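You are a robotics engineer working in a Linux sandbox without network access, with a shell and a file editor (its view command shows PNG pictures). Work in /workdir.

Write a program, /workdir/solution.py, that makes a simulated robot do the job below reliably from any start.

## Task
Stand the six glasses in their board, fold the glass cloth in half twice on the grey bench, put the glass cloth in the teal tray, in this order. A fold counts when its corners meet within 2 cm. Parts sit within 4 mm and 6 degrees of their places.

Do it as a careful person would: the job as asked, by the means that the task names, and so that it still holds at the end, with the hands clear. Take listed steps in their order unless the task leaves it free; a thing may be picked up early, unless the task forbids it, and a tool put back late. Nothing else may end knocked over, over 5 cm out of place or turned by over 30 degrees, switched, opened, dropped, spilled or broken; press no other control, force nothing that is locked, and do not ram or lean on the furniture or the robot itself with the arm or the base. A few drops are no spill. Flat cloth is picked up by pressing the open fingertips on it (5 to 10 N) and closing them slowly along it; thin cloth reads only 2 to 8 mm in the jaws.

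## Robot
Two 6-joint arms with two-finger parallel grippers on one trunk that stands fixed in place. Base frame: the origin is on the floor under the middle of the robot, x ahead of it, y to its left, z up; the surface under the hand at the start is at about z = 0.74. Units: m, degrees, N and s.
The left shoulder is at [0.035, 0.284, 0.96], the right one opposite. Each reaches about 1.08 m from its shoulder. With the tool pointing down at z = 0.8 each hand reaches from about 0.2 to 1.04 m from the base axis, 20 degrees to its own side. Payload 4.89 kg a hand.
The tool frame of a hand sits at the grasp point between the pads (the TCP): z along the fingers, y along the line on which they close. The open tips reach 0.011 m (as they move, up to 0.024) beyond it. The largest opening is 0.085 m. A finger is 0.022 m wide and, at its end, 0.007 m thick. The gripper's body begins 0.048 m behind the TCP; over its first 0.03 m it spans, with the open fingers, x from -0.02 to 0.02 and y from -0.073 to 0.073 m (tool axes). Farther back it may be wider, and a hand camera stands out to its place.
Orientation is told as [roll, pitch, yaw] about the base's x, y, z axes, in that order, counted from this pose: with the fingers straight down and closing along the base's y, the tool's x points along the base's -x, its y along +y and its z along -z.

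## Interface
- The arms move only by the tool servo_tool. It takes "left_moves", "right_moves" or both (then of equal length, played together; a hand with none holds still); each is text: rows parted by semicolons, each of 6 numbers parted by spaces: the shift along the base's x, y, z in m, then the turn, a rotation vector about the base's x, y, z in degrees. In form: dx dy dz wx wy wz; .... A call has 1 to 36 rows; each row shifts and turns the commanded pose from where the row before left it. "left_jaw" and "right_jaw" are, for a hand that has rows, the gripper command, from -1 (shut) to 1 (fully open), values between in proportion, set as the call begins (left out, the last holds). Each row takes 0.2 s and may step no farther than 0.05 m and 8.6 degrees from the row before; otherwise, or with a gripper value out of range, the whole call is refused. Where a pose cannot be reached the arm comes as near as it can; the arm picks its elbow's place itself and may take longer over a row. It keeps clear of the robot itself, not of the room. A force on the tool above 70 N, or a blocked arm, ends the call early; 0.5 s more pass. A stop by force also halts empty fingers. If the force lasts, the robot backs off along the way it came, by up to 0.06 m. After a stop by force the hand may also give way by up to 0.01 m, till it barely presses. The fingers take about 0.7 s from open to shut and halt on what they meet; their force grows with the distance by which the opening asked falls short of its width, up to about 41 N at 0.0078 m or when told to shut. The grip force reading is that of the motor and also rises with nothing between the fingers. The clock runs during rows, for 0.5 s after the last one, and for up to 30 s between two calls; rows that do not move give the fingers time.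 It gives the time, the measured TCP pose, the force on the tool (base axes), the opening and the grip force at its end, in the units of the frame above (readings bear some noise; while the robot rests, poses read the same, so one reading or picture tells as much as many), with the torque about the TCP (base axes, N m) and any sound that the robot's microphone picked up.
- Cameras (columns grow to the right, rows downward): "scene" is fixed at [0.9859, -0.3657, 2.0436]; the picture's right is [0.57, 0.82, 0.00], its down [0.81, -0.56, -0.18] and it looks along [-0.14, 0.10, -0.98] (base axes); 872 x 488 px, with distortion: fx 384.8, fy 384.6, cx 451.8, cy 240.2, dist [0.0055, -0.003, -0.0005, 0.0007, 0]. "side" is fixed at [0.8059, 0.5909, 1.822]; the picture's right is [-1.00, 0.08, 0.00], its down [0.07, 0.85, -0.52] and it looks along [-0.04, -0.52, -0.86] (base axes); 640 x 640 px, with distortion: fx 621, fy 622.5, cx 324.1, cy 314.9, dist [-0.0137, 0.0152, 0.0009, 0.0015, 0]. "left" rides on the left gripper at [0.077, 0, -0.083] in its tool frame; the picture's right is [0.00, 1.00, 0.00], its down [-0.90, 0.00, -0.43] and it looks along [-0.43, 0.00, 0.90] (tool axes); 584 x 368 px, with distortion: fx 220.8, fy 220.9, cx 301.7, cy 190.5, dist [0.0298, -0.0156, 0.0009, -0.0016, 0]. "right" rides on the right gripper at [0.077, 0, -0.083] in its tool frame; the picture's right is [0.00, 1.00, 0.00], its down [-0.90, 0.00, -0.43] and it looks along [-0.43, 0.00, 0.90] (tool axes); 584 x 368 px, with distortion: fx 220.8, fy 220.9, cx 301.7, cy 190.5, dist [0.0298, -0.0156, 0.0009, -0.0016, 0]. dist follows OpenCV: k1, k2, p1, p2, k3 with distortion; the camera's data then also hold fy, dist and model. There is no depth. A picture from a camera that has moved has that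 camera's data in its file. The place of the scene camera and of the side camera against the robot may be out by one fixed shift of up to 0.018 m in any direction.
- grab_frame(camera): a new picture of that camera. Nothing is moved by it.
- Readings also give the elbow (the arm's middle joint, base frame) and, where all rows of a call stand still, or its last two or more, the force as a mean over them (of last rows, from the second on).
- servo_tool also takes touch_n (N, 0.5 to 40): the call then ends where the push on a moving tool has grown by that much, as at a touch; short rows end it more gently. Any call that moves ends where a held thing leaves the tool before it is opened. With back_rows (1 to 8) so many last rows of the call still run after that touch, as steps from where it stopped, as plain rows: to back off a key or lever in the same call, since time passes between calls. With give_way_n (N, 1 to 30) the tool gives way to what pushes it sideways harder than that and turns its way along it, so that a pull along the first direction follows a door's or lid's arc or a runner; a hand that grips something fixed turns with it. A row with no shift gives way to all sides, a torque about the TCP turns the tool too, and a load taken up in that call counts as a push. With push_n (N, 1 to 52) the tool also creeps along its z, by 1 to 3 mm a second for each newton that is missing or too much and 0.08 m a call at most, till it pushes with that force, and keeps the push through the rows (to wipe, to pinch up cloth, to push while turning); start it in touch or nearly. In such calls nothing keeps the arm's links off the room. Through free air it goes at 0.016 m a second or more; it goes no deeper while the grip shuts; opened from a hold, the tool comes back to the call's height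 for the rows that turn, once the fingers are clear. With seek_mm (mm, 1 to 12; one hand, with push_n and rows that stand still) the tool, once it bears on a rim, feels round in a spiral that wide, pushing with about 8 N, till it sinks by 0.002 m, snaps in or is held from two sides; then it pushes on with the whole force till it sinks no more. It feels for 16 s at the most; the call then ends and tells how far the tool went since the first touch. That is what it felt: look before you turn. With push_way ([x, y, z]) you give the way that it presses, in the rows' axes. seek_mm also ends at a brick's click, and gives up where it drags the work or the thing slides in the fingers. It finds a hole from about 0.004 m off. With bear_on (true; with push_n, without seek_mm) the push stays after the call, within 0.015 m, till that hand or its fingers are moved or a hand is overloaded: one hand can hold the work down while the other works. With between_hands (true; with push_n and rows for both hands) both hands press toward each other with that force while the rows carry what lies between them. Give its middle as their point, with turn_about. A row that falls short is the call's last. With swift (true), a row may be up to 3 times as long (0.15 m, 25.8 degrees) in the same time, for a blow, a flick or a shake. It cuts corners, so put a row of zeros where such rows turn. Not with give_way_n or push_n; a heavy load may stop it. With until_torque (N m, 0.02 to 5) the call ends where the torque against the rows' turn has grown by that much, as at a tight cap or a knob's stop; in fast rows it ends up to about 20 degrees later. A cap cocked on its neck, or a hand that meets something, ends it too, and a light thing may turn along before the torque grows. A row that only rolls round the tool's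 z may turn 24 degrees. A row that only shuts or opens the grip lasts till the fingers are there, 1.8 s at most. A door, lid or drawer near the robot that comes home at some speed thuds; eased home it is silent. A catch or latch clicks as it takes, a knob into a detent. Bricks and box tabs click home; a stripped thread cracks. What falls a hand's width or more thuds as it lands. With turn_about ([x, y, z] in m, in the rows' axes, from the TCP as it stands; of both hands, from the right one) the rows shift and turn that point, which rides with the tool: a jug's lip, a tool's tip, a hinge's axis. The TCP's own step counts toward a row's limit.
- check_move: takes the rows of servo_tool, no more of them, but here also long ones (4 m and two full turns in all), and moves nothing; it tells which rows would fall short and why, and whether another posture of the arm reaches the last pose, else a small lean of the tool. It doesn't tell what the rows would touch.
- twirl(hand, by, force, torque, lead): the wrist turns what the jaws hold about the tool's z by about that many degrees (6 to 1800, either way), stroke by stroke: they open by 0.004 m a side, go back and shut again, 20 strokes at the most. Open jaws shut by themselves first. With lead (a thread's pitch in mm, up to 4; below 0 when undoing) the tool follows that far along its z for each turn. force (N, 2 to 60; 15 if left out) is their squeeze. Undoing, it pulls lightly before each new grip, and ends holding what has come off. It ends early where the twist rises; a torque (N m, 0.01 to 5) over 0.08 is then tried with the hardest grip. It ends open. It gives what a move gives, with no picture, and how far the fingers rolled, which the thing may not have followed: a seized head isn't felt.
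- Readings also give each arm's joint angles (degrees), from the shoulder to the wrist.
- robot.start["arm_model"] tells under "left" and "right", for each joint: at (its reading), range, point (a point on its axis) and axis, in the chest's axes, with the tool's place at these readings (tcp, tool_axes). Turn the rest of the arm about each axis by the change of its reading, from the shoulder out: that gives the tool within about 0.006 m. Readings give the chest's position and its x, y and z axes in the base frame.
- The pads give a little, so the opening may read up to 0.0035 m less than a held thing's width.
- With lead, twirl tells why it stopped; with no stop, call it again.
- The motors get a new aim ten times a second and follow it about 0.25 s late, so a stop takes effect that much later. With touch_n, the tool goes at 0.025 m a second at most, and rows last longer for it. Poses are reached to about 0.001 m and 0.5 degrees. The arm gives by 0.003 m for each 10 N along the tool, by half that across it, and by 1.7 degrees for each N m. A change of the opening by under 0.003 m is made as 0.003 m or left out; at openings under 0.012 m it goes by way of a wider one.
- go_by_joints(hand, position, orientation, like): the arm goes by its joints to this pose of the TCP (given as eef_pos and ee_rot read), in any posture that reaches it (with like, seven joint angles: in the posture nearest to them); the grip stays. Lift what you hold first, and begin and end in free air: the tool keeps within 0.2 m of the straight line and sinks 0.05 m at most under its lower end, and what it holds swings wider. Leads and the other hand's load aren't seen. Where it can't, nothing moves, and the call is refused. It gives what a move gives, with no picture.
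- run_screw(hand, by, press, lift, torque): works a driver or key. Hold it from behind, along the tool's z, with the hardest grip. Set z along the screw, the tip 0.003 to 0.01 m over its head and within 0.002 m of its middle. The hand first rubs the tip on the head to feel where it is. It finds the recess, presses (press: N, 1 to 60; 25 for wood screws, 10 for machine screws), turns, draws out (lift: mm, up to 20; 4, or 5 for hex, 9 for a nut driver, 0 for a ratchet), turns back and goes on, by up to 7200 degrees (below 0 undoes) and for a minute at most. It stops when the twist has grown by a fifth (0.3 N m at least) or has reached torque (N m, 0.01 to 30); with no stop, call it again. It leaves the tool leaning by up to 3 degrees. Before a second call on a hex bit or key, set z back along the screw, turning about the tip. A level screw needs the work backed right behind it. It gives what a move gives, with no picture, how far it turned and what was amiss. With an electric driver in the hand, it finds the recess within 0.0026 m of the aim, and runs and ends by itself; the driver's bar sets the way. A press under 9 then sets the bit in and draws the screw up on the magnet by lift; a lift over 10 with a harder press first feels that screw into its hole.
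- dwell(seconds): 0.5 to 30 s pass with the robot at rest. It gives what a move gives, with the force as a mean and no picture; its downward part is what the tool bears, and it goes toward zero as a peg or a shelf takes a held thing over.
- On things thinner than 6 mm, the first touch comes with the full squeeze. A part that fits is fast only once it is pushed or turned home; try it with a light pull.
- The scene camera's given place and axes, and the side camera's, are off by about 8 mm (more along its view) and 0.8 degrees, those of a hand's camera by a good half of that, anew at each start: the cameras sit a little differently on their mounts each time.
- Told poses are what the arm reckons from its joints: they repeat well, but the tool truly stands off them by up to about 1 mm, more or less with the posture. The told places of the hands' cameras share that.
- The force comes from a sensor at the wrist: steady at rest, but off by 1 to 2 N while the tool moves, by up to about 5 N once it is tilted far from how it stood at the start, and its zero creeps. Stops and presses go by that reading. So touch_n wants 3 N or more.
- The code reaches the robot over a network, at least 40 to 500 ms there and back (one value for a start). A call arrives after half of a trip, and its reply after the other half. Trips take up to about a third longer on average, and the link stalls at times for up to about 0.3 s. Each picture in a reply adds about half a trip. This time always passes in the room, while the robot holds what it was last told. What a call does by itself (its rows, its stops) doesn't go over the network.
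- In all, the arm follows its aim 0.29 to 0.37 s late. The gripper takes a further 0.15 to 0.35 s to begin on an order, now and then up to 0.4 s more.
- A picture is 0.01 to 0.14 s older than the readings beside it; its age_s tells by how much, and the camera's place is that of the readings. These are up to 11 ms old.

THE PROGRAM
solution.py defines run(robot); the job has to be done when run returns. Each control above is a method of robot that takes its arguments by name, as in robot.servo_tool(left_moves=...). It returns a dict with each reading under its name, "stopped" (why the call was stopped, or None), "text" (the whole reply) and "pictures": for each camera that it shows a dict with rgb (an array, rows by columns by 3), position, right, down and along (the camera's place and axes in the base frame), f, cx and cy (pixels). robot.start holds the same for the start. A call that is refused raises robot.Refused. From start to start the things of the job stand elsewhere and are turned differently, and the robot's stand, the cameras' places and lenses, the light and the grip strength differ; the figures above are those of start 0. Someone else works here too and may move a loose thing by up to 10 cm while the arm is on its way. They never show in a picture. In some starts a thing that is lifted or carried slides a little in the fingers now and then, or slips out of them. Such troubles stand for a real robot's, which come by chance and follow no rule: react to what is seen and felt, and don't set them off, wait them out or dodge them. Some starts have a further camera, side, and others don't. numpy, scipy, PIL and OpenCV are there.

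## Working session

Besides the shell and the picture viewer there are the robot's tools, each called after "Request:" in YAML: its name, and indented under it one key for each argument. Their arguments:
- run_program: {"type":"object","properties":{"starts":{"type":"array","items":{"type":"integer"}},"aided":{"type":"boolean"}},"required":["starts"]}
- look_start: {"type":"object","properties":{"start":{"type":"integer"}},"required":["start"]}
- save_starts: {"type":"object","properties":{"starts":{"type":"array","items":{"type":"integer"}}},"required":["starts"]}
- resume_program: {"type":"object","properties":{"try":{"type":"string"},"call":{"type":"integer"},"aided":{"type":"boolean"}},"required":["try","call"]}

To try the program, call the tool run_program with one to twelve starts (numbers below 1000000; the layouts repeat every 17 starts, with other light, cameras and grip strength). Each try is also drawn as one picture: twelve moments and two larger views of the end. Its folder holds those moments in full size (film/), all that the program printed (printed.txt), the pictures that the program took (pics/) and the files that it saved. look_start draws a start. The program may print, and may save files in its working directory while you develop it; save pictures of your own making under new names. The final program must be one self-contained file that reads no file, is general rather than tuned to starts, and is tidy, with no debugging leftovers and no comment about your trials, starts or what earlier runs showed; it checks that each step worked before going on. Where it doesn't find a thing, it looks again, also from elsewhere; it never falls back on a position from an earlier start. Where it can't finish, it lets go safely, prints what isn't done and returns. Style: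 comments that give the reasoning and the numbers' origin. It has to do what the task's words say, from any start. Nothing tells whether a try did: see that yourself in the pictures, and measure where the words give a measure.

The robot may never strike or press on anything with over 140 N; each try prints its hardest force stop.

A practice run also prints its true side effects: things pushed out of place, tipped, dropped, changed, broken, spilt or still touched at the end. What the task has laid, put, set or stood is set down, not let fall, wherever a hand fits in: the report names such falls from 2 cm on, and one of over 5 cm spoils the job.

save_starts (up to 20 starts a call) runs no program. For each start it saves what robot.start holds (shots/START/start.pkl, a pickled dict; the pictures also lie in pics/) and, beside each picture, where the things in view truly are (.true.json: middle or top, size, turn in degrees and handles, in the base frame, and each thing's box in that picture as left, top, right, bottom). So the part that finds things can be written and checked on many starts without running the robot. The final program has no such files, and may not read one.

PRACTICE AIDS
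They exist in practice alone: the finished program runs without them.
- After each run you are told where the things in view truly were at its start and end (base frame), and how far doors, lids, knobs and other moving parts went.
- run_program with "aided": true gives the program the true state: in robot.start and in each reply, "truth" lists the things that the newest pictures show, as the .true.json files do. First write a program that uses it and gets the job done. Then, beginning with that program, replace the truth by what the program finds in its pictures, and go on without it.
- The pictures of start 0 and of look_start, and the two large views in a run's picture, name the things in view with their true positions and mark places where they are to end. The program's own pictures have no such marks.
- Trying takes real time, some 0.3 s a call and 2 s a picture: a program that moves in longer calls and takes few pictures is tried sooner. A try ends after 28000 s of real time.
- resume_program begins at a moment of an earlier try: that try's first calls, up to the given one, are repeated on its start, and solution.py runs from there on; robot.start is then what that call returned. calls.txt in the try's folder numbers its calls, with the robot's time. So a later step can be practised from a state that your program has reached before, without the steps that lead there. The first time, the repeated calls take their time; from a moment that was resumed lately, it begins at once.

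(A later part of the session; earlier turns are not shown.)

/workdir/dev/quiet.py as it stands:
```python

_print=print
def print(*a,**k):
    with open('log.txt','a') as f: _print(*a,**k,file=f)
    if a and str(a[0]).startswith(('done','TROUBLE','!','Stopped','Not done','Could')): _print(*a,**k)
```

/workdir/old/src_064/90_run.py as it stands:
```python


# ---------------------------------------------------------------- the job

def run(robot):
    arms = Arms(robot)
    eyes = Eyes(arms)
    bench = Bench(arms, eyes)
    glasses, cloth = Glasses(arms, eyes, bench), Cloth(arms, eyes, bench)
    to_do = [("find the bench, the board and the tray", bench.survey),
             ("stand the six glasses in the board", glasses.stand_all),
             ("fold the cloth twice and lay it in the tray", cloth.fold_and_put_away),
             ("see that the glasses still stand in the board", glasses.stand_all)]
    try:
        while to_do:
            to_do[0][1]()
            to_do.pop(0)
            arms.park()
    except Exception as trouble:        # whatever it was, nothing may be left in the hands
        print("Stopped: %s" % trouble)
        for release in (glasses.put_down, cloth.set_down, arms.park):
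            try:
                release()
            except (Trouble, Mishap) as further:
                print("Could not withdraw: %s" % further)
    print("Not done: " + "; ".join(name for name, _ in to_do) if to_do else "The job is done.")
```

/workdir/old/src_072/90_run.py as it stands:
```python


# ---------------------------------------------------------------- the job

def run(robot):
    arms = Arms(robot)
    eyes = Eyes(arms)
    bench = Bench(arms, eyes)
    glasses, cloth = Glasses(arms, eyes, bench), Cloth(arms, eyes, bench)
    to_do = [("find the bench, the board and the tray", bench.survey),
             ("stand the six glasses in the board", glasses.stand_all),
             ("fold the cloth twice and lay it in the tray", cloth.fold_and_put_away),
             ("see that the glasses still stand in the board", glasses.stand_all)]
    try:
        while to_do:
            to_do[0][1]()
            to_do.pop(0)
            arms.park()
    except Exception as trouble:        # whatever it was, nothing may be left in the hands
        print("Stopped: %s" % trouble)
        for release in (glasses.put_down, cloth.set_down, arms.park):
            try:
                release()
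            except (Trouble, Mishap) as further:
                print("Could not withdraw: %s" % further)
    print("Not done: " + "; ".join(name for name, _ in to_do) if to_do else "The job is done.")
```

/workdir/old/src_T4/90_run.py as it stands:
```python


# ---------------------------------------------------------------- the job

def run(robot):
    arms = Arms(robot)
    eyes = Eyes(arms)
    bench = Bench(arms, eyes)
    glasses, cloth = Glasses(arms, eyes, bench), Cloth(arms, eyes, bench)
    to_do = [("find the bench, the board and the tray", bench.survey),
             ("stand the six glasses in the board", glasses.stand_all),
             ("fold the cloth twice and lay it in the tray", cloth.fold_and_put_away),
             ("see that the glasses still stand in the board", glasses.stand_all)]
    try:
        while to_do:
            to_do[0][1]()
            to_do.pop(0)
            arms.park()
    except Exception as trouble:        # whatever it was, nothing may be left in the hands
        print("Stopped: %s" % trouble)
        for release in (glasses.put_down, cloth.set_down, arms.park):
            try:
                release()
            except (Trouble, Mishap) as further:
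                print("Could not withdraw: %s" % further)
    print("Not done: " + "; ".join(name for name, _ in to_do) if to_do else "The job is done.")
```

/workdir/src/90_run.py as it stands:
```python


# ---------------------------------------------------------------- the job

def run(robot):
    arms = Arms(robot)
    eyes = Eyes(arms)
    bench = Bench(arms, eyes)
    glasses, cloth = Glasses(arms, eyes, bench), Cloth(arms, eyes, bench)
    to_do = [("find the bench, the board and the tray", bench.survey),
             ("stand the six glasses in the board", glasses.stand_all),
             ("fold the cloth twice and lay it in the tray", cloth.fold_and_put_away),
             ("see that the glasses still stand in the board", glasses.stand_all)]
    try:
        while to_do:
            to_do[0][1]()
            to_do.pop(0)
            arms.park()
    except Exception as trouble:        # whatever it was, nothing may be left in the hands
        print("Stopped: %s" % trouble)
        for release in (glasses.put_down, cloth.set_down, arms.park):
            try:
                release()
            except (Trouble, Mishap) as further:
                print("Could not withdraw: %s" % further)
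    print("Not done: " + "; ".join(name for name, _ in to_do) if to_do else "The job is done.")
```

View /workdir/pics/a.png

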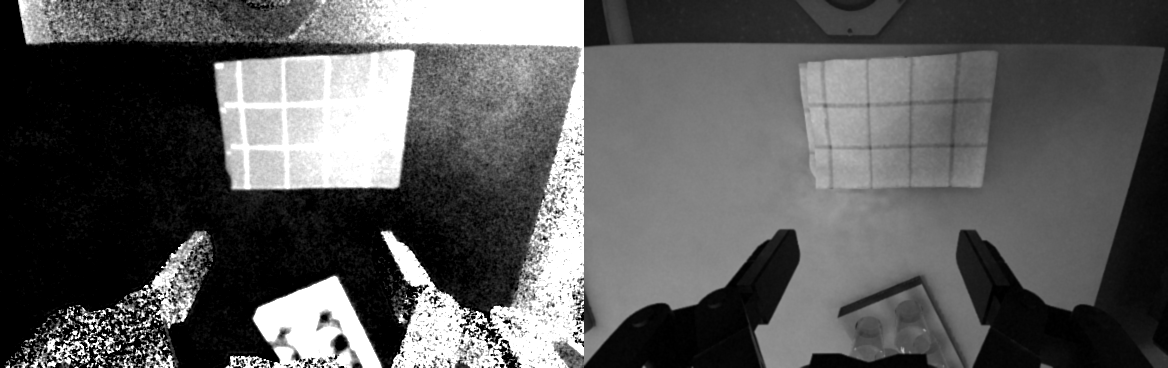

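```bash
cd /workdir && tail -22 runs/072_start112/log.txt | grep "shut x\|faces\|risen\|free\|under\|stands\|packet" | sed 's/ real=[0-9]*//; s/ open.*//' | cut -c1-130; for d in runs/072_*; do awk -v s=${d: -3} '/ over x/{f=1} f&&/found x/{sub(/.*found /,"");sub(/ at.*/,"");a=$0} f&&/packet/{sub(/.*beyond/,"");b=$0} f&&/oversize/{print s,a,b,$0; f=0}' $d/log.txt; done | sed 's/  */ /g' | cut -c1-200; for d in runs/072_*; do awk -v s=${d: -3} '/drawn gaps/{f=1} f&&/found gaps/{sub(/.*found gaps/,"");sub(/ open.*/,"");a=$0} f&&/strip/{b=$(NF-2)} f&&/oversize/{print s,a,b,$0; f=0}' $d/log.txt; done | sed 's/  */ /g;s/@\[[^]]* 0\.\([0-9]\)[0-9]* *\]/@\1/g' | cut -c1-150; sed -n 131,172p src/30_bench.py
```

```text
  stands out 0.018
[488 t=896] under x[ 1 -3 -2  4] y[-2 -6  3  5] z[ 15   0  -3 -14] 3D 30 2D 13 at [0.414 0.039 0.744]
[491 t=900] risen x[ 0 -3 -4  7] y[-6 -6  2  9] z[ 10   5   0 -16] 3D 31 2D 19 at [0.416 0.042 0.753]
  faces 3.70 mm [0.4328 0.0645 0.7614]
[494 t=903] shut x[-2 -3 -5  9] y[-8 -8  2 14] z[  7   7   0 -15] 3D 33 2D 25 at [0.426 0.054 0.771]
[503 t=925] free x[  8  10   1 -18] y[-1 -2 -5  7] z[ 6  2 -1 -8] 3D 31 2D 29 at [ 0.734 -0.592  0.753]
  packet [ 0.7441 -0.5946] beyond [0. 0.] off None
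102 x[ 0 2 -1 -2] y[-6 -6 5 6] z[ 1 -3 2 0] 3D 13 2D 13 [0.003 0. ] off [-0.0007 0.0026] oversize [185 182 183 4 3 2 0 0 -1 0 -1 -1 -1]
104 x[ 0 6 -3 -4] y[ 2 2 -1 -2] z[ 0 7 -8 0] 3D 18 2D 11 [0.005 0.001] off [0.0039 0.0109] oversize [-3 -3 -3 -3 -3 -3 -3 -3 -3 -3 -4 -1 -1]
105 x[ 0 1 0 -2] y[ 0 -4 0 3] z[ 3 -1 -1 -2] 3D 8 2D 8 [0.001 0. ] off [0.0036 0.0017] oversize [ 0 0 0 0 -1 -1 -1 -3 -1 -3 -3 -3 -3]
107 x[ 9 -4 -2 -3] y[-6 1 2 4] z[ 0 3 1 -6] 3D 17 2D 16 [0. 0.002] off [ 0.0093 -0.0059] oversize [-3 -1 -3 -4 -4 -3 -3 -3 -3 -1 -1 -1 -1]
107 x[ 1 -3 3 0] y[-13 -2 1 14] z[-7 2 5 -1] 3D 28 2D 27 [0.014 0. ] off [0.0043 0.0089] oversize [3 3 3 4 3 3 2 2 3 3 2 2 0]
109 x[ 1 -1 -1 2] y[-2 6 -4 -1] z[-2 -2 4 1] 3D 12 2D 10 [0. 0.] off [-0.0076 -0.009 ] oversize [10 5 7 15 5 5 8 2 5 3 3 6 4]
110 x[ 1 2 -2 -1] y[-7 -8 6 8] z[10 -3 -2 -4] 3D 21 2D 16 [0. 0.001] off [ 0.0052 -0.0097] oversize [0 0 2 0 0 0 2 3 3 3 3 5 3]
111 x[ 6 -3 -1 -3] y[-11 0 1 9] z[-8 -3 5 7] 3D 27 2D 22 [0.008 0. ] off [0.0054 0.0042] oversize [ 0 0 0 0 0 0 0 -1 -1 -1 -1 -1 -1]
112 x[ 5 0 -1 -3] y[-1 -1 -1 2] z[ 8 1 -1 -9] 3D 19 2D 9 [0. 0.] off [0.0077 0.001 ] oversize [ 2 3 2 1 0 0 0 0 -1 -1 -1 0 0]
112 x[ 3 -1 -1 -2] y[-2 -6 3 5] z[11 1 -2 -9] 3D 22 2D 11 [0. 0.] off [ 0.0033 -0.0076] oversize [2 2 2 2 2 2 3 3 2 2 3 3 3]
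114 x[-3 -4 4 4] y[-4 -1 3 2] z[-5 -6 8 5] 3D 17 2D 10 [0.001 0. ] off [-0.0026 0.0036] oversize [-1 0 0 0 -1 -1 -1 -1 -1 -1 -1 -2 -3]
115 x[ 0 3 -2 -1] y[ 3 -6 0 4] z[ 6 2 1 -8] 3D 15 2D 11 [0.009 0. ] off [0.0033 0.0097] oversize [-1 -3 -1 -1 -3 -4 -3 -4 -4 -6 -6 -6 -7]
118 x[ 1 -2 2 -1] y[-1 10 -7 -1] z[ 6 11 -9 -8] 3D 27 2D 17 [0.004 0. ] off [-0.0032 0.0053] oversize [-3 -3 -1 -3 -3 -3 -3 -4 -4 -4 -4 -4 -8]
102 [-1 0 5]@0 [-1 -3 4]@4 0.434 oversize [-11 -1 0 0 -1 0 -1 -3 -1 -1 0 0 0]
104 [-6 4 9]@6 [ 0 -1 8]@2 0.434 oversize [-3 -1 0 0 -1 -1 -1 -1 -1 -3 -1 -3 -1]
105 [1 0 6]@5 [ 1 -4 2]@1 0.433 oversize [-1 0 0 0 -1 -1 0 -1 0 0 0 0 0]
107 [ -3 -11 2]@5 [ 1 0 13]@0 0.433 oversize [-1 -1 -1 -3 -1 -3 -3 -3 -3 -3 -3 -3 -3]
107 [-4 12 10]@0 [-5 -8 9]@5 0.428 oversize [ -1 -1 -1 -3 -4 -6 -12 -16 -10 -6 -6 -3 -1]
109 [-2 8 2]@1 [-1 -1 6]@6 0.435 oversize [-1 0 2 0 2 2 0 -1 0 0 1 1 0]
109 [-1 9 5]@1 [-3 9 6]@6 0.433 oversize [ -9 -16 -15 -15 -15 -13 -15 -12 -7 -3 0 1 3]
110 [ 2 3 12]@5 [ 0 -2 2]@1 0.436 oversize [-1 0 -1 0 -1 0 -1 -1 -1 0 0 -1 0]
111 [-8 11 3]@0 [-4 -6 1]@4 0.433 oversize [-3 -5 -1 -3 -1 -1 -1 -3 -1 -1 0 -1 1]
112 [-1 -1 7]@4 [ 3 -1 14]@0 0.436 oversize [-3 -1 -1 -1 -3 0 -1 -1 -1 -1 0 -1 0]
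112 [-1 4 6]@4 [ 2 1 13]@0 0.435 oversize [-1 -1 -3 -1 -3 -1 -1 0 0 0 0 0 -1]
114 [ 1 -3 2]@0 [1 1 3]@4 0.435 oversize [-1 -1 -3 -3 -3 -1 -1 -1 -1 0 2 3 5]
115 [ 0 -2 5]@6 [-1 -6 10]@1 0.433 oversize [ 0 0 -1 -3 -4 -6 -4 -1 -1 -3 -1 -3 -3]
118 [ 3 9 11]@4 [-4 6 1]@0 0.432 oversize [-3 -1 -3 -3 -3 -3 -4 -3 -3 -1 0 -3 -1]
        """The place of a box that is strongly tinted and has none of that tint round it, or None."""
        evidence, seen = self.grid.mosaic(views, lambda v: np.clip(tint_of(v) / 0.1 - 3, -1, 1), TOP + size[2])
        evidence = np.where(self.top() & seen, evidence, -1.0)
        stamp = Grid((-0.224, -0.224), (0.226, 0.226), self.grid.cell)
        best = (0.0, None)
        for angle in range(-90, 90, 3):
            inside = stamp.fill(rectangle((0, 0, angle), size))
            ring = stamp.fill(rectangle((0, 0, angle), np.array(size) + 0.05)) & ~inside
            score = cv2.filter2D(evidence, -1, (inside / inside.sum() - ring / ring.sum()) / 2)
            if score.max() > best[0]:
                best = (score.max(), np.r_[self.grid.peak(score), angle])
        print("rectangle %.2f" % best[0])  # DEV
        # 1 is a perfect match; bare bench gives 0, and the board with all its glasses 0.3 to 0.5.
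        if best[0] < 0.15:
            return None
        return fit_outline(views, lambda p: box_vertices(p, size), best[1], (0.02, 0.02, 8.0), tint_of, 0.2, (8, 4))[0]

    def find_board(self, views):
        self.board = self.find_rectangle(views, wooden, BOARD)
        return self.board is not None

    def find_tray(self, views):
        self.tray = self.find_rectangle(views, teal, TRAY)
        return self.tray is not None

    def check_tray(self):
        """Looks at the tray again, as it may have been moved."""
        view = self.eyes.look_at("right", at(self.tray, TOP), 0.36, 0.0)
        place, share = fit_outline([view], lambda p: box_vertices(p, TRAY), self.tray, (0.02, 0.02, 8.0), teal, 0.2, (16, 8, 4))
        print("  tray", place - self.tray, share)  # DEV
        if share < 0.6:
            place = self.find_rectangle([view] + self.overview(["right"]), teal, TRAY)
        if place is None:
            raise Trouble("the tray was not found")
        self.tray = place

    def in_tray(self, points):
        """The share of the points that lie within the tray."""
        return np.mean(self.grid.read(self.grid.fill(rectangle(self.tray, TRAY)), points) > 0.5)

    def glass_spots(self, views):
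        """Places on the bench that are bluer than what is round them, as a glass is; the clearest first."""
```

```bash
cd /workdir; ls src dev; wc -l src/*.py; cat dev/b.sh
```

```text
dev:
aid.py
b.sh
base0.py
build.sh
cdev.py
cl.py
cl.sh
dist.py
e1.py
ed.py
f2s.py
last.py
lay.py
lay2.py
lib.py
mkstate.py
mock.py
mock2.py
mock3.py
mock4.py
mont.py
mt.py
pm.py
pp.py
ps.py
ps2.py
qg.py
quiet.py
show.py
six.py
state.py
t1.py
t2.py
t_cl.py
t_lay.py
t_room.py
t_top.py
t_tray.py
v1.py
v2.py
x.py
x_chk.py
x_chk2.py
x_chk3.py
x_clear.py
x_f2.py
x_f3.py
x_glass.py

src:
10_core.py
20_cam.py
30_bench.py
40_glasses.py
50_sheet.py
60_cloth.py
90_run.py
   291 src/10_core.py
   248 src/20_cam.py
   205 src/30_bench.py
   412 src/40_glasses.py
   178 src/50_sheet.py
   576 src/60_cloth.py
    26 src/90_run.py
  1936 total
#!/bin/bash
cd /workdir; bash dev/build.sh src/90_run.py dev/quiet.py dev/aid.py dev/state.py dev/cdev.py ${1:-dev/x.py}
python3 - <<'P'
import ast,glob,collections
t=ast.parse(''.join(open(f).read() for f in sorted(glob.glob('/workdir/src/*.py'))))
def names(body):
    for n in body:
        if isinstance(n,(ast.FunctionDef,ast.ClassDef)): yield n.name
        if isinstance(n,ast.Assign): yield from (x.id for k in n.targets for x in ast.walk(k) if isinstance(x,ast.Name))
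for b in [t.body]+[n.body for n in t.body if isinstance(n,ast.ClassDef)]:
    d=[k for k,v in collections.Counter(names(b)).items() if v>1]
    if d: print('DUPLICATE',d)
P
python3 -m pyflakes solution.py 2>/dev/null | head
```

```bash
cd /workdir; cat src/60_cloth.py | sed -n 1,300p
```

```text
# ---------------------------------------------------------------- the cloth

PINCH = 0.035           # the opening for a pinch
# What shut fingers read: up to 0.7 mm on nothing, up to 1.8 mm on a mere hem, which slips under the cloth's
# weight, and 2 mm or more on a ridge.
EMPTY, HEM = 0.0008, 0.00185
PINCH_PITCHES = (0, -8, 8, -16, 16, -24, 24)      # tried in turn where an upright hand does not reach or fit
PRESS = dict(push_n=8, push_way=[0, 0, -1])     # the task asks for 5 to 10 N
FINGERTIPS = (0.0, 0.0, tip_reach(0.0))
DIAGONAL = math.hypot(LONG, SHORT)
HOLD_IN = 0.058         # from the strip's open side to where its end is held
# How far apart the corners that show may be: of the task's 2 cm, the height of the stack and the corners that
# are hidden in it take their share.
NEAT = 0.013
OVERHANG = 0.024        # how far cloth stands out over an edge for a finger to get under it
LOW = 0.008             # the fingertips' height for laying cloth down


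class Cloth:
    """Spreads the cloth, folds it twice and lays it in the tray.

    Cloth that is lowered onto the bench tucks its end under, and its layers slide on each other. So it is
    hung before the bench's near edge and drawn on over that edge, which leaves it flat and its layers even.
    Each step begins with a look and is chosen by the shape that lies there, so a mishap only costs steps.
    """

    def __init__(self, arms, eyes, bench):
        self.arms, self.eyes, self.bench = arms, eyes, bench
        self.holding = []
        self.laid_at = None
        self.folds = self.beginnings = 0
        self.open_end = None            # the way in which the packet's short hems face
        self.lower_corner = None        # the corner that the second fold was aimed at

    # ------------------------------------------------------------ the steps

    def fold_and_put_away(self):
        """Works till the cloth, folded twice on the bench, lies in the tray."""
        self.bench.check_tray()
        steps = []
        for _ in range(60):
            try:
                self.set_down()
                sheet = self.find()
                step = self.next_step(sheet)
                if step is None:
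                    return
                # A step that has not helped three times running will not; hanging the cloth up changes its state.
                steps.append(step)
                if steps[-4:] == [step] * 4:
                    steps[-1], self.folds = self.fold_on_diagonal, 0
                steps[-1](sheet)
            except Mishap as mishap:
                print("!mishap", str(mishap)[:60])  # DEV
                self.laid_at = None
        raise Trouble("the cloth could not be folded")

    def next_step(self, sheet):
        """The step that suits the cloth as it lies; None if nothing is left to do."""
        if self.folds == 1 and self.is_neat_strip(sheet):
            return self.fold_across
        if self.folds == 2 and self.is_neat_packet(sheet):
            if self.bench.in_tray(sheet.outline) > 0.97:
                return None
            stands_out = self.bench.edge - sheet.top_corner(*self.hems(sheet))[0]
            print("  stands out %.3f" % stands_out)  # DEV
            return self.lay_in_tray if stands_out > OVERHANG - 0.008 else self.slide_out
        if self.folds:  # DEV
            print("!anew from", self.folds)  # DEV
        self.folds = 0
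        if sheet.middle_line():
            return self.fold_along
        return self.spread if sheet.long_edge() else self.fold_on_diagonal

    def tolerance(self):
        """Beginning anew has its own risks, so what is likely to do is kept, the more readily each time."""
        return NEAT + 0.0015 * (self.beginnings - 1)

    def is_neat_strip(self, sheet):
        """True if the first fold is even and its left end stands out over the bench as it should."""
        right, left = self.strip_corners(sheet)
        print("  strip", right, left, "%.3f overhang %.3f" % (norm(left - right), left[1] - self.bench.left))  # DEV
        return (sheet.oversize(sheet.deep, SHORT / 2, LONG - 0.05) < self.tolerance()
                and abs(norm(left - right) - LONG) < self.tolerance()
                and abs(left[1] - self.bench.left - OVERHANG) < 0.011 and abs(bearing(sheet.deep)) < 8
                and sheet.is_smooth(right, -sheet.along, -sheet.deep))

    def is_neat_packet(self, sheet):
        """True if the corners of the second fold meet, as far as can be seen."""
        end, side = self.hems(sheet)
        corner = sheet.top_corner(end, side)
        # A lower layer shows if it is the longer one; if not, it is known where it lay before the turn.
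        beyond = [max(0.0, sheet.reach(corner - 0.03 * (end + side), way) - 0.034) for way in (end, side)]
        lower, self.lower_corner = self.lower_corner, None
        print("  packet", corner, "beyond", np.round(beyond, 3), "off", None if lower is None else corner - lower)  # DEV
        misses = [norm(beyond), 0.0 if lower is None else norm(corner - lower),
                  sheet.oversize(end, LONG / 2, SHORT / 2 - 0.04) - 0.004]
        return max(misses) < self.tolerance() and sheet.area > 0.15 * LONG * SHORT and sheet.is_smooth(corner, end, side)

    @staticmethod
    def strip_corners(sheet):
        right = sheet.top_corner(-sheet.along, -sheet.deep)
        return right, sheet.top_corner(sheet.along, -sheet.deep, right + LONG * sheet.along)

    def hems(self, sheet):
        """The ways in which the packet's short and long hems face; all four corners lie where they meet."""
        end = max((sheet.along, -sheet.along), key=lambda way: way @ self.open_end)
        return end, -across(end)

    def fold_on_diagonal(self, sheet):
        """Hangs the cloth by a corner; its lowest point is then the opposite one. Lays it down by these two,
        which leaves a long edge of its upper flap free, and spreads it by that.

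        What looks like a corner of a heap is often a fold. The lowest point is a corner all the same, so if
        the cloth hangs too short it is put down and taken by that point.
        """
        tips = [tip for _, tip in sheet.corners()]
        # Hung by a corner, 0.22 m up, the cloth trails 0.32 to 0.39 m behind the hand.
        for least in (0.33, 0.305, 0.305, 0.305):
            backward = self.take_first(sheet, tips)
            tail, tip, length = self.draw_tail(sheet, backward)
            if length > least:
                break
            self.drop_tail(tip)
            sheet = self.find()
            tips = [corner for _, corner in sorted(sheet.corners(), key=lambda c: c[0] + 1000 * norm(c[1] - tip))]
        else:
            raise Mishap("no corner of the cloth was found")
        spot, hems = tail.hold_at(tip)
        self.pinch({"left": (spot, min(hems, key=lambda hem: abs(hem + 60)))}, tail)
        # Each hold is 4 to 5 cm inside its corner; across the weave the cloth gives by a few hundredths.
        span = self.hang_taut({"left": -90.0, "right": wrap(90 + backward)}, DIAGONAL - 0.11, DIAGONAL + 0.01)
        self.draw_on(span, 0.21, 0.057, 0.1)
        sheet = self.find()
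        if edge := sheet.top_flap():
            self.spread(sheet, edge)

    def take_first(self, sheet, tips):
        """Pinches the first tip that the right hand can, or else anywhere; gives the hand's yaw against the hem.

        The ridge runs along a hem: one on the bias is springy, and slips from the fingers.
        """
        inner = sheet.grid.xy[sheet.inside > 0.02][::200]
        for spot, hems in itertools.chain(map(sheet.hold_at, tips), ((spot, [0.0]) for spot in inner)):
            for hem in sorted(hems, key=lambda hem: abs(wrap(hem, 180.0))):
                yaw = wrap(hem, 180.0)
                if self.pinch_pose("right", spot, yaw) is not None:
                    print("  corner", spot, "%.0f" % yaw)  # DEV
                    self.arms.park(["left"])
                    self.pinch({"right": (spot, yaw)}, sheet)
                    return yaw - hem
        raise Mishap("the cloth cannot be reached")

    def draw_tail(self, sheet, backward):
        """Hangs the cloth from the right hand and trails it over the bench; gives it, its tip and how far that is."""
        arms, edge = self.arms, self.bench.edge
        # Drawn aslant toward the tray, the tail keeps off the glasses and the arms keep off each other.
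        end = np.array([edge + 0.417, rectangle(self.bench.tray, TRAY)[:, 1].max() + 0.01])
        start = np.array([edge - 0.043, end[1] + 0.27])
        yaw = wrap(bearing(start - end) + backward)
        # The hold has to prove itself over the bench before the cloth is taken beyond the edge.
        self.carry({"right": [raised(arms.aim["right"], 0.08), self.tips("right", sheet.middle, DIAGONAL + 0.01, yaw)]}, 0.2)
        print("  hangs %.1f mm" % (1000 * arms.width("right")))  # DEV
        self.carry({"right": [self.tips("right", start, height, yaw) for height in (DIAGONAL + 0.01, 0.22)]}, 0.2)
        self.carry({"right": self.tips("right", end, 0.22, yaw)}, 0.16)
        self.dev("tail")  # DEV
        expected = end + 0.3 * unit(start - end)
        tail = Sheet(self.bench, [self.eyes.look_at("left", at(expected, TOP), 0.35, 0.0)], expected)
        tip = tail.outline[np.argmax(np.linalg.norm(tail.outline - end, axis=1))]
        print("  tail", tip, "%.0f length %.3f" % (tail.angle_at(tip, 0.05), norm(tip - end)))  # DEV
        return tail, tip, norm(tip - end)

    def drop_tail(self, tip):
        """Puts the held end down where there is room, as far from the tip as it can without dragging that."""
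        arms, grid = self.arms, self.bench.grid
        held = self.fingertips("right")[:2]
        score = np.minimum(self.room(), 0.06) - 0.3 * np.linalg.norm(grid.xy - held, axis=2)
        spot = grid.peak(score * (np.linalg.norm(grid.xy - tip, axis=2) < norm(held - tip) + 0.06) + 1.0 * (self.room() > 0.04))
        arms.park(["left"])
        self.carry({"right": [self.tips("right", spot, height, arms.aim["right"][5]) for height in (0.12, 0.02)]}, 0.18)
        self.let_go(0.0)
        self.laid_at = (spot + tip) / 2, (abs(spot - tip)[0] + 0.08, 0.3)

    def spread(self, sheet, edge=None):
        """Hangs the cloth by the corners of a long edge and lays it down open."""
        self.pinch(self.facing([sheet.hold_at(tip)[0] for tip in edge or sheet.long_edge()]), sheet)
        span = self.hang_taut({"left": -90.0, "right": 90.0}, LONG - 0.1, LONG)
        self.draw_on(span, 0.25, 0.057, LONG / 2)

    def fold_along(self, sheet):
        """Lifts the open cloth by its long middle line, so that its halves hang together, and lays it down
        with its left end standing out over the bench's left edge."""
        arms = self.arms
        self.dev("line", line=sheet.middle_line())  # DEV
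        self.pinch(self.facing(sheet.middle_line()), sheet, on_line=True)
        self.folds, self.beginnings = 1, self.beginnings + 1
        left, right = (self.fingertips(h)[:2] for h in HANDS)

        def hung(hand, turn):
            xy, yaw = (left + right) / 2 + SIDE[hand] * turned(left - right, turn) / 2, arms.aim[hand][5] + turn
            return self.tips(hand, xy, SHORT / 2 + 0.02, yaw, pitch_of(arms.aim[hand]) * heading(yaw))

        self.carry({h: hung(h, 0.0) for h in HANDS}, 0.15)
        self.carry({h: [hung(h, turn) for turn in np.linspace(0.0, 90 - bearing(left - right), 10)] for h in HANDS}, 0.1, 0)
        # The fingers hold 2 cm of each half, and 3 cm inside each end once any pleat is drawn out.
        self.draw_on(max(norm(left - right) + 0.002, LONG - 0.07), SHORT / 2 - 0.02, 0.022, LONG / 2, roll=30.0,
                     ys=[self.bench.left + OVERHANG - LONG / 2], slants=[0])

    def fold_across(self, sheet):
        """Takes the strip's left end and turns it over onto the right end."""
        right, left = self.strip_corners(sheet)
        inward, deep = unit(right - left), across(unit(right - left))
        # Farther from the open side, a single layer's corner flops back; nearer, the creased corner tucks under.
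        spot = left + HOLD_IN * deep
        spot += (spot[1] - self.bench.left + 0.001) * inward
        held = (spot - left) @ inward + 0.004
        self.take_faces("left", sheet, spot, inward, 0.04, 45.0)
        self.folds, self.open_end, self.lower_corner = 2, inward, right
        start, yaw = self.fingertips("left"), self.arms.aim["left"][5]
        goal = at(right + HOLD_IN * deep - held * inward, TOP + 0.022)
        way = []
        for part in np.linspace(0.0, 1.0, 21)[1:]:
            # Up and down at nearly 45 degrees the cloth hangs plumb: it neither pulls nor slides on itself.
            point = start + part * (goal - start) + (0.0, 0.0, min(0.15, 0.34 * part, 0.34 * (1 - part)))
            way.append(self.tips("left", point, point[2] - TOP, yaw, (45 - 100 * part) * inward))
        self.carry({"left": way}, 0.12)
        self.dev("over", "left")  # DEV
        self.let_go(0.025 * inward)
        self.laid_at = right + SHORT / 4 * deep - 0.09 * inward, (SHORT / 2, LONG / 2)

    def slide_out(self, sheet):
        """Pushes the packet by its far side, with the open fingers, till its open side stands out over the bench."""
        arms = self.arms
        far = sheet.middle + np.mean(sheet.sides(sheet.deep, [-0.046, 0.046])[1]) * sheet.deep
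        push = sheet.top_corner(*self.hems(sheet))[0] - (self.bench.edge - OVERHANG + 0.003)
        start = self.pinch_pose("left", far + 0.019 * sheet.deep, bearing(sheet.deep), OPEN)
        if start is None:
            raise Mishap("there is no room to push the cloth")
        arms.travel({"left": raised(start, 0.04)}, {"left": OPEN})
        self.check_unmoved(sheet, [self.eyes.look("left")])
        arms.go({"left": raised(start, 0.004)}, speed=0.1)
        arms.go({"left": raised(start, -0.008)}, ramp=0, touch_n=4)
        start = raised(arms.measured("left"), 0.0015)
        print("  pusher z %.4f push %.3f" % ((start[:3] + axes(start)[:, 2] * tip_reach(OPEN))[2], push), arms.aim["left"][2] - start[2], arms.force("left"))  # DEV
        # A finger is 22 mm wide, the outline 2 mm too large and the crease soft, so the first 14 mm move nothing.
        end = shifted(start, (-push - 0.014, 0.0))
        arms.go({"left": [start, end]}, speed=0.04, wait=1)
        arms.go({"left": [shifted(end, (0.012, 0.0)), shifted(end, (0.012, 0.0), 0.04)]}, speed=0.06, wait=1)
        arms.resync(["left"])
        self.dev("slid", "left")  # DEV
        self.laid_at = sheet.middle - (push, 0.0), (SHORT / 2, LONG / 2)

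    def lay_in_tray(self, sheet):
        """Takes the packet where its corners meet, so that they stay together, and trails it into the tray."""
        arms, bench = self.arms, self.bench
        end, side = self.hems(sheet)
        corner = sheet.top_corner(end, side)
        arms.park(["left"])
        bench.check_tray()
        inward = turned(-side, 55.0)
        spot = corner - 0.017 * end
        spot += (spot[0] - bench.edge + 0.008) * side
        self.take_faces("right", sheet, spot, inward, 0.05, 52.0)
        middle = corner - LONG / 4 * end - SHORT / 4 * side
        ahead = self.fingertips("right")[:2] - middle
        yaw, turn = arms.aim["right"][5], wrap(wrap(bench.tray[2], 180.0) - bearing(end))
        self.open_end = turned(end, turn)
        self.carry({"right": [self.tips("right", spot + 0.05 * inward, 0.1, yaw, 40 * inward),
                              self.tips("right", middle, 0.25, yaw, 30 * inward)]}, 0.12)
        self.dev("hung")  # DEV
        # It trails straight behind the hand. Swung back by more than 20 degrees, the hand would meet the rim.
        way = unit(turned(ahead, turn))
        goal = bench.tray[:2] + (norm(ahead) - 0.015) * way

        def trailing(short, height):
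            return self.tips("right", goal - short * way, height, yaw + turn, 30 * turned(inward, turn))

        run_up = (goal[0] - bench.edge + 0.035) / way[0]
        for height in (0.25, 0.045):
            self.carry({"right": trailing(run_up, height)}, 0.15)
        self.carry({"right": [trailing(0.08, 0.045), trailing(0.0, TRAY_FLOOR - TOP + 0.018)]}, 0.12, 2)
        self.dev("laid", "right")  # DEV
        self.let_go(0.015 * way)
        self.dev("free", "right")  # DEV
        self.laid_at = bench.tray[:2], (LONG / 2, SHORT / 2)

    # ------------------------------------------------------------ seeing

    def find(self):
        """Looks at the cloth from straight above where it was laid, or else wherever it is."""
        arms, bench = self.arms, self.bench
        for farther in (0.0, 0.04, 0.06, 0.08, 0.14):
            if self.laid_at is None:
                patch = largest_patch(bench.cloth_map(bench.overview(HANDS), bench.grid, TOP + 0.01)[0] > 0.5)
                if patch.sum() * bench.grid.cell ** 2 < 0.004:
                    continue
                cells = bench.grid.xy[patch]
                self.laid_at = (cells.min(0) + cells.max(0)) / 2, np.ptp(cells, axis=0)
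```

```bash
cd /workdir; cat src/60_cloth.py | sed -n 300,580p; cat src/90_run.py
```

```text
                self.laid_at = (cells.min(0) + cells.max(0)) / 2, np.ptp(cells, axis=0)
            (middle, size), self.laid_at = self.laid_at, None
            # Between the picture's top and the fingers a camera sees about as deep as it is high.
            distance, wide = max(0.28, size[0] + 0.08) + farther, size[1] > 0.3
            spots = [middle + (0.0, 0.16 * SIDE[h]) for h in HANDS] if wide else [middle]
            poses = {h: self.eyes.viewpoint(h, at(spot, TOP), distance, 0.0) for h, spot in zip(HANDS, spots)}
            if wide and not self.folds and all(p is not None for p in poses.values()):
                # Each hand looks at the end that it will take, so that the errors of its arm cancel.
                arms.travel(poses, {h: OPEN for h in HANDS})
                views = [self.eyes.look(h) for h in HANDS]
            else:
                hand = "left" if self.folds and middle[1] > 0.0 else "right"
                arms.park([OTHER[hand]])
                views = [self.eyes.look_at(hand, at(spot, TOP), distance, 0.0) for spot in spots]
            height = (0.0035 if wide else 0.008) + (TRAY_FLOOR - TOP) * bench.in_tray(middle)
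            try:
                sheet = Sheet(bench, views, middle, height, overhang=not self.folds)
            except Mishap:
                continue
            self.dev("found" if sheet.whole else "partly")  # DEV
            if sheet.whole:
                return sheet
            self.laid_at = (sheet.middle, np.ptp(sheet.outline, axis=0)) if farther != 0.06 else None
        raise Trouble("the cloth was not found on the bench")

    def check_unmoved(self, sheet, views):
        """A last look from just over the pinch: the cloth has to lie where the sheet has it."""
        likeness, seen = self.bench.cloth_map(views, sheet.grid, sheet.z)
        seen &= self.bench.top(0.02, sheet.grid)
        gone = np.sum(seen & (sheet.inside > 0.012) & (likeness < 0.3)) * sheet.grid.cell ** 2
        come = seen & (sheet.inside < -0.012) & (likeness > 0.7)  # DEV
        if gone > 0 or come.sum() > 200: print("  moved? gone %.1f come %.1f cm2" % (gone * 1e4, come.sum() * 0.0225))  # DEV
        if gone > 0.0008:
            raise Mishap("the cloth has moved")

    def room(self):
        """The distance from each cell of the bench to its edge, the board or the tray."""
        bench = self.bench
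        return bench.grid.depth(bench.top() & ~bench.grid.fill(rectangle(bench.board, BOARD))
                                & ~bench.grid.fill(rectangle(bench.tray, TRAY)))

    def lane(self, span, hang, margin, half_width, ahead=0.0, liked=-0.03, ys=np.arange(-0.2, 0.25, 0.01), slants=range(-15, 16, 5)):
        """Where the hands are to end, span apart, so that what trails lies a margin inside the bench's edge.

        half_width is that of the trailing end, ahead the room wanted beyond the hands, liked the best y. Where the
        board or the tray is in the way, one hand may go farther than the other, or the margin is given up.
        """
        bench, grid = self.bench, self.bench.grid
        # The fingers' links have to keep off the glasses, so the board counts as 12 mm larger.
        things = grid.fill(rectangle(bench.board, np.array(BOARD) + 0.024)) | grid.fill(rectangle(bench.tray, TRAY))
        on_the_way = np.minimum.accumulate(grid.depth(~things), axis=0)
        y, depth, slant = np.meshgrid(ys, hang + margin + np.arange(-0.15, 0.06, 0.002),
                                      np.radians(slants), indexing="ij")
        middle, along = np.stack([bench.edge + depth, y], -1), np.stack([np.sin(slant), np.cos(slant)], -1)

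        def room_at(marks):
            return grid.read(on_the_way, (middle + (ahead, 0.0))[..., None, :] + np.array(marks)[:, None] * along[..., None, :]).min(-1)

        # The cloth's leading edge may come close to things; a held corner sticks out 3 cm, and can drag the tray along.
        room = np.minimum(room_at(np.linspace(-1, 1, 15) * max(span / 2, half_width)) - 0.003, room_at([-span / 2, span / 2]) - 0.04)
        inside = depth - hang - half_width * np.abs(np.sin(slant))
        score = (np.minimum(5 * room, 0.3 * np.minimum(room, 0.05)) - np.abs(inside - margin)
                 - 0.08 * np.abs(slant) - 0.05 * np.abs(y - liked))
        best = np.unravel_index(np.argmax(score), score.shape)
        print("  lane y %.3f inside %.3f room %.3f slant %.0f" % (y[best], inside[best], room[best], math.degrees(slant[best])))  # DEV
        return {h: middle[best] + SIDE[h] * span / 2 * along[best] for h in HANDS}, -across(along[best])

    def is_feasible(self, hand, p, opening):
        """True if the hand gets there and keeps off the glasses, its fingertips on the bench or the tray's floor."""
        bench, grid, linkage = self.bench, self.bench.grid, self.arms.linkage[hand]
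        if not (linkage.reaches(p) and linkage.reaches(raised(p, 0.08))):
            return False
        tips = p[:3] + np.array([(0.0, side * (opening / 2 + 0.004), tip_reach(opening)) for side in (-1, 1)]) @ axes(p).T
        in_tray = grid.depth(grid.fill(rectangle(bench.tray, TRAY))) - 0.008
        glasses = at(holes_of(bench.board), SEAT + GLASS_HEIGHT)
        return (max(grid.read(room, tips).min() for room in (self.room(), in_tray)) > 0.012
                and clearance(p, hand_points(opening), glasses) > 0.006)

    # ------------------------------------------------------------ handling

    def tips(self, hand, xy, height, yaw, lean=(0.0, 0.0)):
        """The pose with the shut fingertips so high over a point of the bench."""
        p = self.arms.linkage[hand].eased(at(xy, TOP + height), FINGERTIPS, yaw, lean)
        if p is None:
            raise Mishap("the %s hand does not reach %s" % (hand, np.round(xy, 2)))
        return p

    def pinch_pose(self, hand, spot, yaw, opening=PINCH):
        """The pose just over a pinch, pitched if need be but with both fingertips level; or None."""
        for pitch in PINCH_PITCHES:
            z = TOP + 0.004 + 0.011 * abs(math.sin(math.radians(pitch)))
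            p = placed(at(spot, z), (0, 0, tip_reach(opening)), yaw, pitch * heading(yaw))
            if self.is_feasible(hand, p, opening):
                return p
        return None

    def pinch(self, spots, sheet, on_line=False):
        """Presses the open fingertips on the cloth and shuts them, again if need be, till they hold a ridge.

        spots maps a hand to a place and a yaw. With on_line, the pinch is set on the nearest red line.
        """
        arms = self.arms
        poses = {h: self.pinch_pose(h, *spot) for h, spot in spots.items()}
        if any(p is None for p in poses.values()):
            raise Mishap("there is no room to pinch the cloth")
        arms.travel({h: raised(p, 0.04) for h, p in poses.items()}, {h: PINCH for h in poses})
        views = {h: self.eyes.look(h) for h in poses}
        self.check_unmoved(sheet, list(views.values()))
        if on_line:
            poses = {h: shifted(p, red_line(views[h], p)) for h, p in poses.items()}
        self.holding += poses
        self.press(poses, PINCH)
        for opening, hand in itertools.product((PINCH + 0.006, PINCH + 0.012, PINCH + 0.012), poses):
            if arms.width(hand) <= HEM:
                self.unpinch({hand: poses[hand]}, opening)
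                if not on_line:
                    poses[hand] = shifted(poses[hand], 0.005 * unit(sheet.near(poses[hand][:2], 0.06).mean(0) - poses[hand][:2]))
                self.press({hand: poses[hand]}, opening)
        if min(map(arms.width, poses)) <= HEM:
            self.unpinch(poses, PINCH + 0.006)
            self.holding = [h for h in self.holding if h not in poses]
            raise Mishap("the pinch missed")

    def unpinch(self, poses, opening):
        """Opened while they press, the fingertips lay back what they had drawn in."""
        self.arms.grip({h: opening for h in poses}, wait=3, **PRESS)
        self.arms.go({h: raised(p, 0.04) for h, p in poses.items()}, speed=0.1, wait=1)

    def press(self, poses, opening):
        arms = self.arms
        arms.go({h: raised(p, 0.008) for h, p in poses.items()}, speed=0.1, opening={h: opening for h in poses}, wait=1)
        arms.go(poses, ramp=0, touch_n=6)
        self.bear_down(poses)
        arms.grip({h: 0.0 for h in poses}, wait=1, **PRESS)
        print("  pinch w%.0f" % (1000 * opening), ["%.1f" % (1000 * arms.width(h)) for h in poses])  # DEV

    def bear_down(self, hands):
        """A touch stops both hands, so each then feels its own way down onto the cloth."""
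        for _ in range(3):
            self.arms.go({h: self.arms.aim[h] for h in hands}, wait=4, **PRESS)
            if min(self.arms.force(h)[2] for h in hands) > 5.6:
                break

    def take_faces(self, hand, sheet, spot, inward, opening, lean):
        """Gets a finger under cloth that overhangs the bench, lifts that a little, and shuts on its faces.

        A pinch from above would often leave the lower layers behind.
        """
        arms, yaw = self.arms, wrap(bearing(inward) + 90, 180.0)
        lower = (0.0, -opening / 2 * np.sign(across(heading(yaw)) @ inward), tip_reach(opening))
        depth = opening * math.sin(math.radians(lean)) - 0.012        # the upper finger stays clear of the cloth

        def lower_tip(back, height):
            return placed(at(spot - back * inward, TOP + height), lower, yaw, lean * inward)

        arms.park([OTHER[hand]])
        arms.travel({hand: lower_tip(0.03, 0.04)}, {hand: OPEN})
        self.check_unmoved(sheet, [self.eyes.look(hand)])
        # The finger goes down beside the overhang, which droops by up to 17 mm, and comes up 4 mm or more off the edge.
        if stopped := arms.go({hand: [lower_tip(0.03, -depth), lower_tip(0.009, -depth)]}, speed=0.08, wait=1):
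            raise Mishap(stopped)
        arms.grip({hand: opening})
        self.dev("under", hand)  # DEV
        f0 = arms.force(hand)  # DEV
        if arms.go({hand: lower_tip(0.009, 0.004)}, speed=0.05, touch_n=8):
            print("!hooked", f0, arms.force(hand), arms.aim[hand] - lower_tip(0.009, 0.004))  # DEV
            arms.go({hand: [lower_tip(0.016, -depth), lower_tip(0.016, 0.004)]}, speed=0.05)      # it caught on the edge
        arms.go({hand: lower_tip(0.0, 0.004)}, speed=0.05, wait=1)
        self.dev("risen", hand)  # DEV
        arms.grip({hand: 0.0}, wait=1)
        arms.go({hand: arms.aim[hand]}, wait=3)
        print("  faces %.2f mm" % (1000 * arms.width(hand)), self.fingertips(hand))  # DEV
        self.dev("shut", hand)  # DEV
        self.holding = [hand]
        if not self.holds(hand):
            self.let_go(0.0)
            raise Mishap("the overhang was missed")

    @staticmethod
    def facing(spots):
        """Two places with the yaws at which the jaws shut across the line between them, the cameras outward."""
        right, left = sorted(spots, key=lambda spot: spot[1])
        return {"left": (left, bearing(right - left)), "right": (right, bearing(left - right))}

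    def holds(self, hand):
        return self.arms.width(hand) > EMPTY

    def carry(self, ways, speed, ramp=3):
        stopped = self.arms.go(ways, speed=speed, ramp=ramp, wait=2)
        if stopped or not all(self.holds(h) for h in self.holding):
            raise Mishap(stopped or "the cloth slipped from the fingers")

    def fingertips(self, hand):
        p = self.arms.aim[hand]
        return p[:3] + axes(p) @ FINGERTIPS

    def hang_taut(self, yaws, least, most):
        """Lifts the cloth clear with both hands and parts them till it pulls; gives how far apart they are."""
        arms = self.arms
        span = min(norm(self.fingertips("left") - self.fingertips("right")), most - 0.04)

        def apart(span):
            return {h: self.tips(h, (self.bench.edge + 0.12, SIDE[h] * span / 2 - 0.02), 0.33, yaws[h]) for h in HANDS}

        def pull():
            return (arms.force("right")[1] - arms.force("left")[1]) / 2

        self.carry({h: [raised(arms.aim[h], 0.06), p] for h, p in apart(span - 0.015).items()}, 0.18)
        slack = pull()
        while span < most + 0.008:
            self.carry(apart(span), 0.1, 0)
            print("  span %.3f pull %.1f" % (span, pull() - slack))  # DEV
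            if pull() - slack > 1.5:
                break
            span += 0.008
        self.dev("taut")  # DEV
        if not least < span < most:
            raise Mishap("the hands do not hold the corners that they should")
        return span - 0.002 * (pull() - slack)

    def draw_on(self, span, hang, margin, half_width, roll=0.0, **limits):
        """Hangs what the hands hold before the bench, draws it on, and lets go.

        hang is how far it trails. Rolled forward, the fingers leave the ridge lying the way it was drawn.
        """
        arms, edge, hands = self.arms, self.bench.edge, self.holding
        ends, forward = self.lane(span, hang, margin, half_width, **limits)
        yaws = {h: 90.0 * np.sign(arms.aim[h][5]) + bearing(forward) for h in hands}
        pitches = {h: pitch_of(arms.aim[h]) for h in hands}

        def poses_at(short, height):
            # A leaning hand's lowest corner needs more room.
            leans = {h: pitches[h] * heading(yaws[h]) - roll * forward for h in hands}
            return {h: self.tips(h, ends[h] - short * forward, height + 0.00016 * norm(leans[h]), yaws[h], leans[h]) for h in hands}

        run_up = max(end[0] for end in ends.values()) - edge + 0.033
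        for height in (min(self.fingertips(h)[2] for h in hands) - TOP, 0.025):
            self.carry(poses_at(run_up, height), 0.15)
        self.carry(poses_at(0.0, LOW), 0.12, 2)
        self.dev("drawn")  # DEV
        self.let_go(0.01 * forward)
        self.laid_at = (ends["left"] + ends["right"]) / 2 - (hang / 2 - 0.01) * forward, (hang + 0.04, max(span, 2 * half_width))

    def let_go(self, forward):
        """Opens a little and withdraws; a step forward first tips the pinched ridge over the way it was drawn."""
        arms = self.arms
        hands, self.holding = self.holding, []
        arms.grip({h: 0.024 for h in hands}, wait=2)
        ways = {}
        for h in hands:
            p = shifted(arms.aim[h], forward + np.zeros(2), 0.004)
            clear = p[:3] + axes(p) @ FINGERTIPS - 0.05 * axes(p)[:, 2]
            ways[h] = [p, self.tips(h, clear, clear[2] - TOP, p[5], p[3:5]), self.tips(h, clear, 0.12, p[5], pitch_of(p) * heading(p[5]))]
        arms.go(ways, speed=0.1, wait=1)
        arms.resync(hands)

    def set_down(self):
        """Piles what is still held after a mishap on a free place, with the held corners laid out to the sides."""
        arms = self.arms
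        self.holding = [h for h in self.holding if self.holds(h)]
        if not self.holding:
            return
        for h in set(HANDS) - set(self.holding):
            arms.grip({h: PINCH})       # it may still hold a thin edge
            arms.park([h])
        ends = self.lane(0.38, 0.1, 0.067, 0.2)[0]
        middle = (ends["left"] + ends["right"]) / 2
        up, down = {}, {}
        for h in self.holding:
            now, tips, yaw = arms.aim[h], self.fingertips(h), 90.0 * np.sign(arms.aim[h][5])
            over = middle + (0.0, 0.12 * SIDE[h] * (len(self.holding) == 2))
            up[h] = [self.tips(h, tips, max(tips[2] - TOP, 0.25), now[5]), self.tips(h, over, 0.5, yaw)]
            down[h] = [self.tips(h, over, 0.18, yaw), self.tips(h, ends[h], LOW, yaw)]
        arms.go(up, speed=0.18, ramp=3, wait=1)
        arms.resync(up)
        arms.go(down, speed=0.18, ramp=3)
        self.let_go(0.0)


# ---------------------------------------------------------------- the job

def run(robot):
    arms = Arms(robot)
    eyes = Eyes(arms)
    bench = Bench(arms, eyes)
    glasses, cloth = Glasses(arms, eyes, bench), Cloth(arms, eyes, bench)
    to_do = [("find the bench, the board and the tray", bench.survey),
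             ("stand the six glasses in the board", glasses.stand_all),
             ("fold the cloth twice and lay it in the tray", cloth.fold_and_put_away),
             ("see that the glasses still stand in the board", glasses.stand_all)]
    try:
        while to_do:
            to_do[0][1]()
            to_do.pop(0)
            arms.park()
    except Exception as trouble:        # whatever it was, nothing may be left in the hands
        print("Stopped: %s" % trouble)
        for release in (glasses.put_down, cloth.set_down, arms.park):
            try:
                release()
            except (Trouble, Mishap) as further:
                print("Could not withdraw: %s" % further)
    print("Not done: " + "; ".join(name for name, _ in to_do) if to_do else "The job is done.")
```

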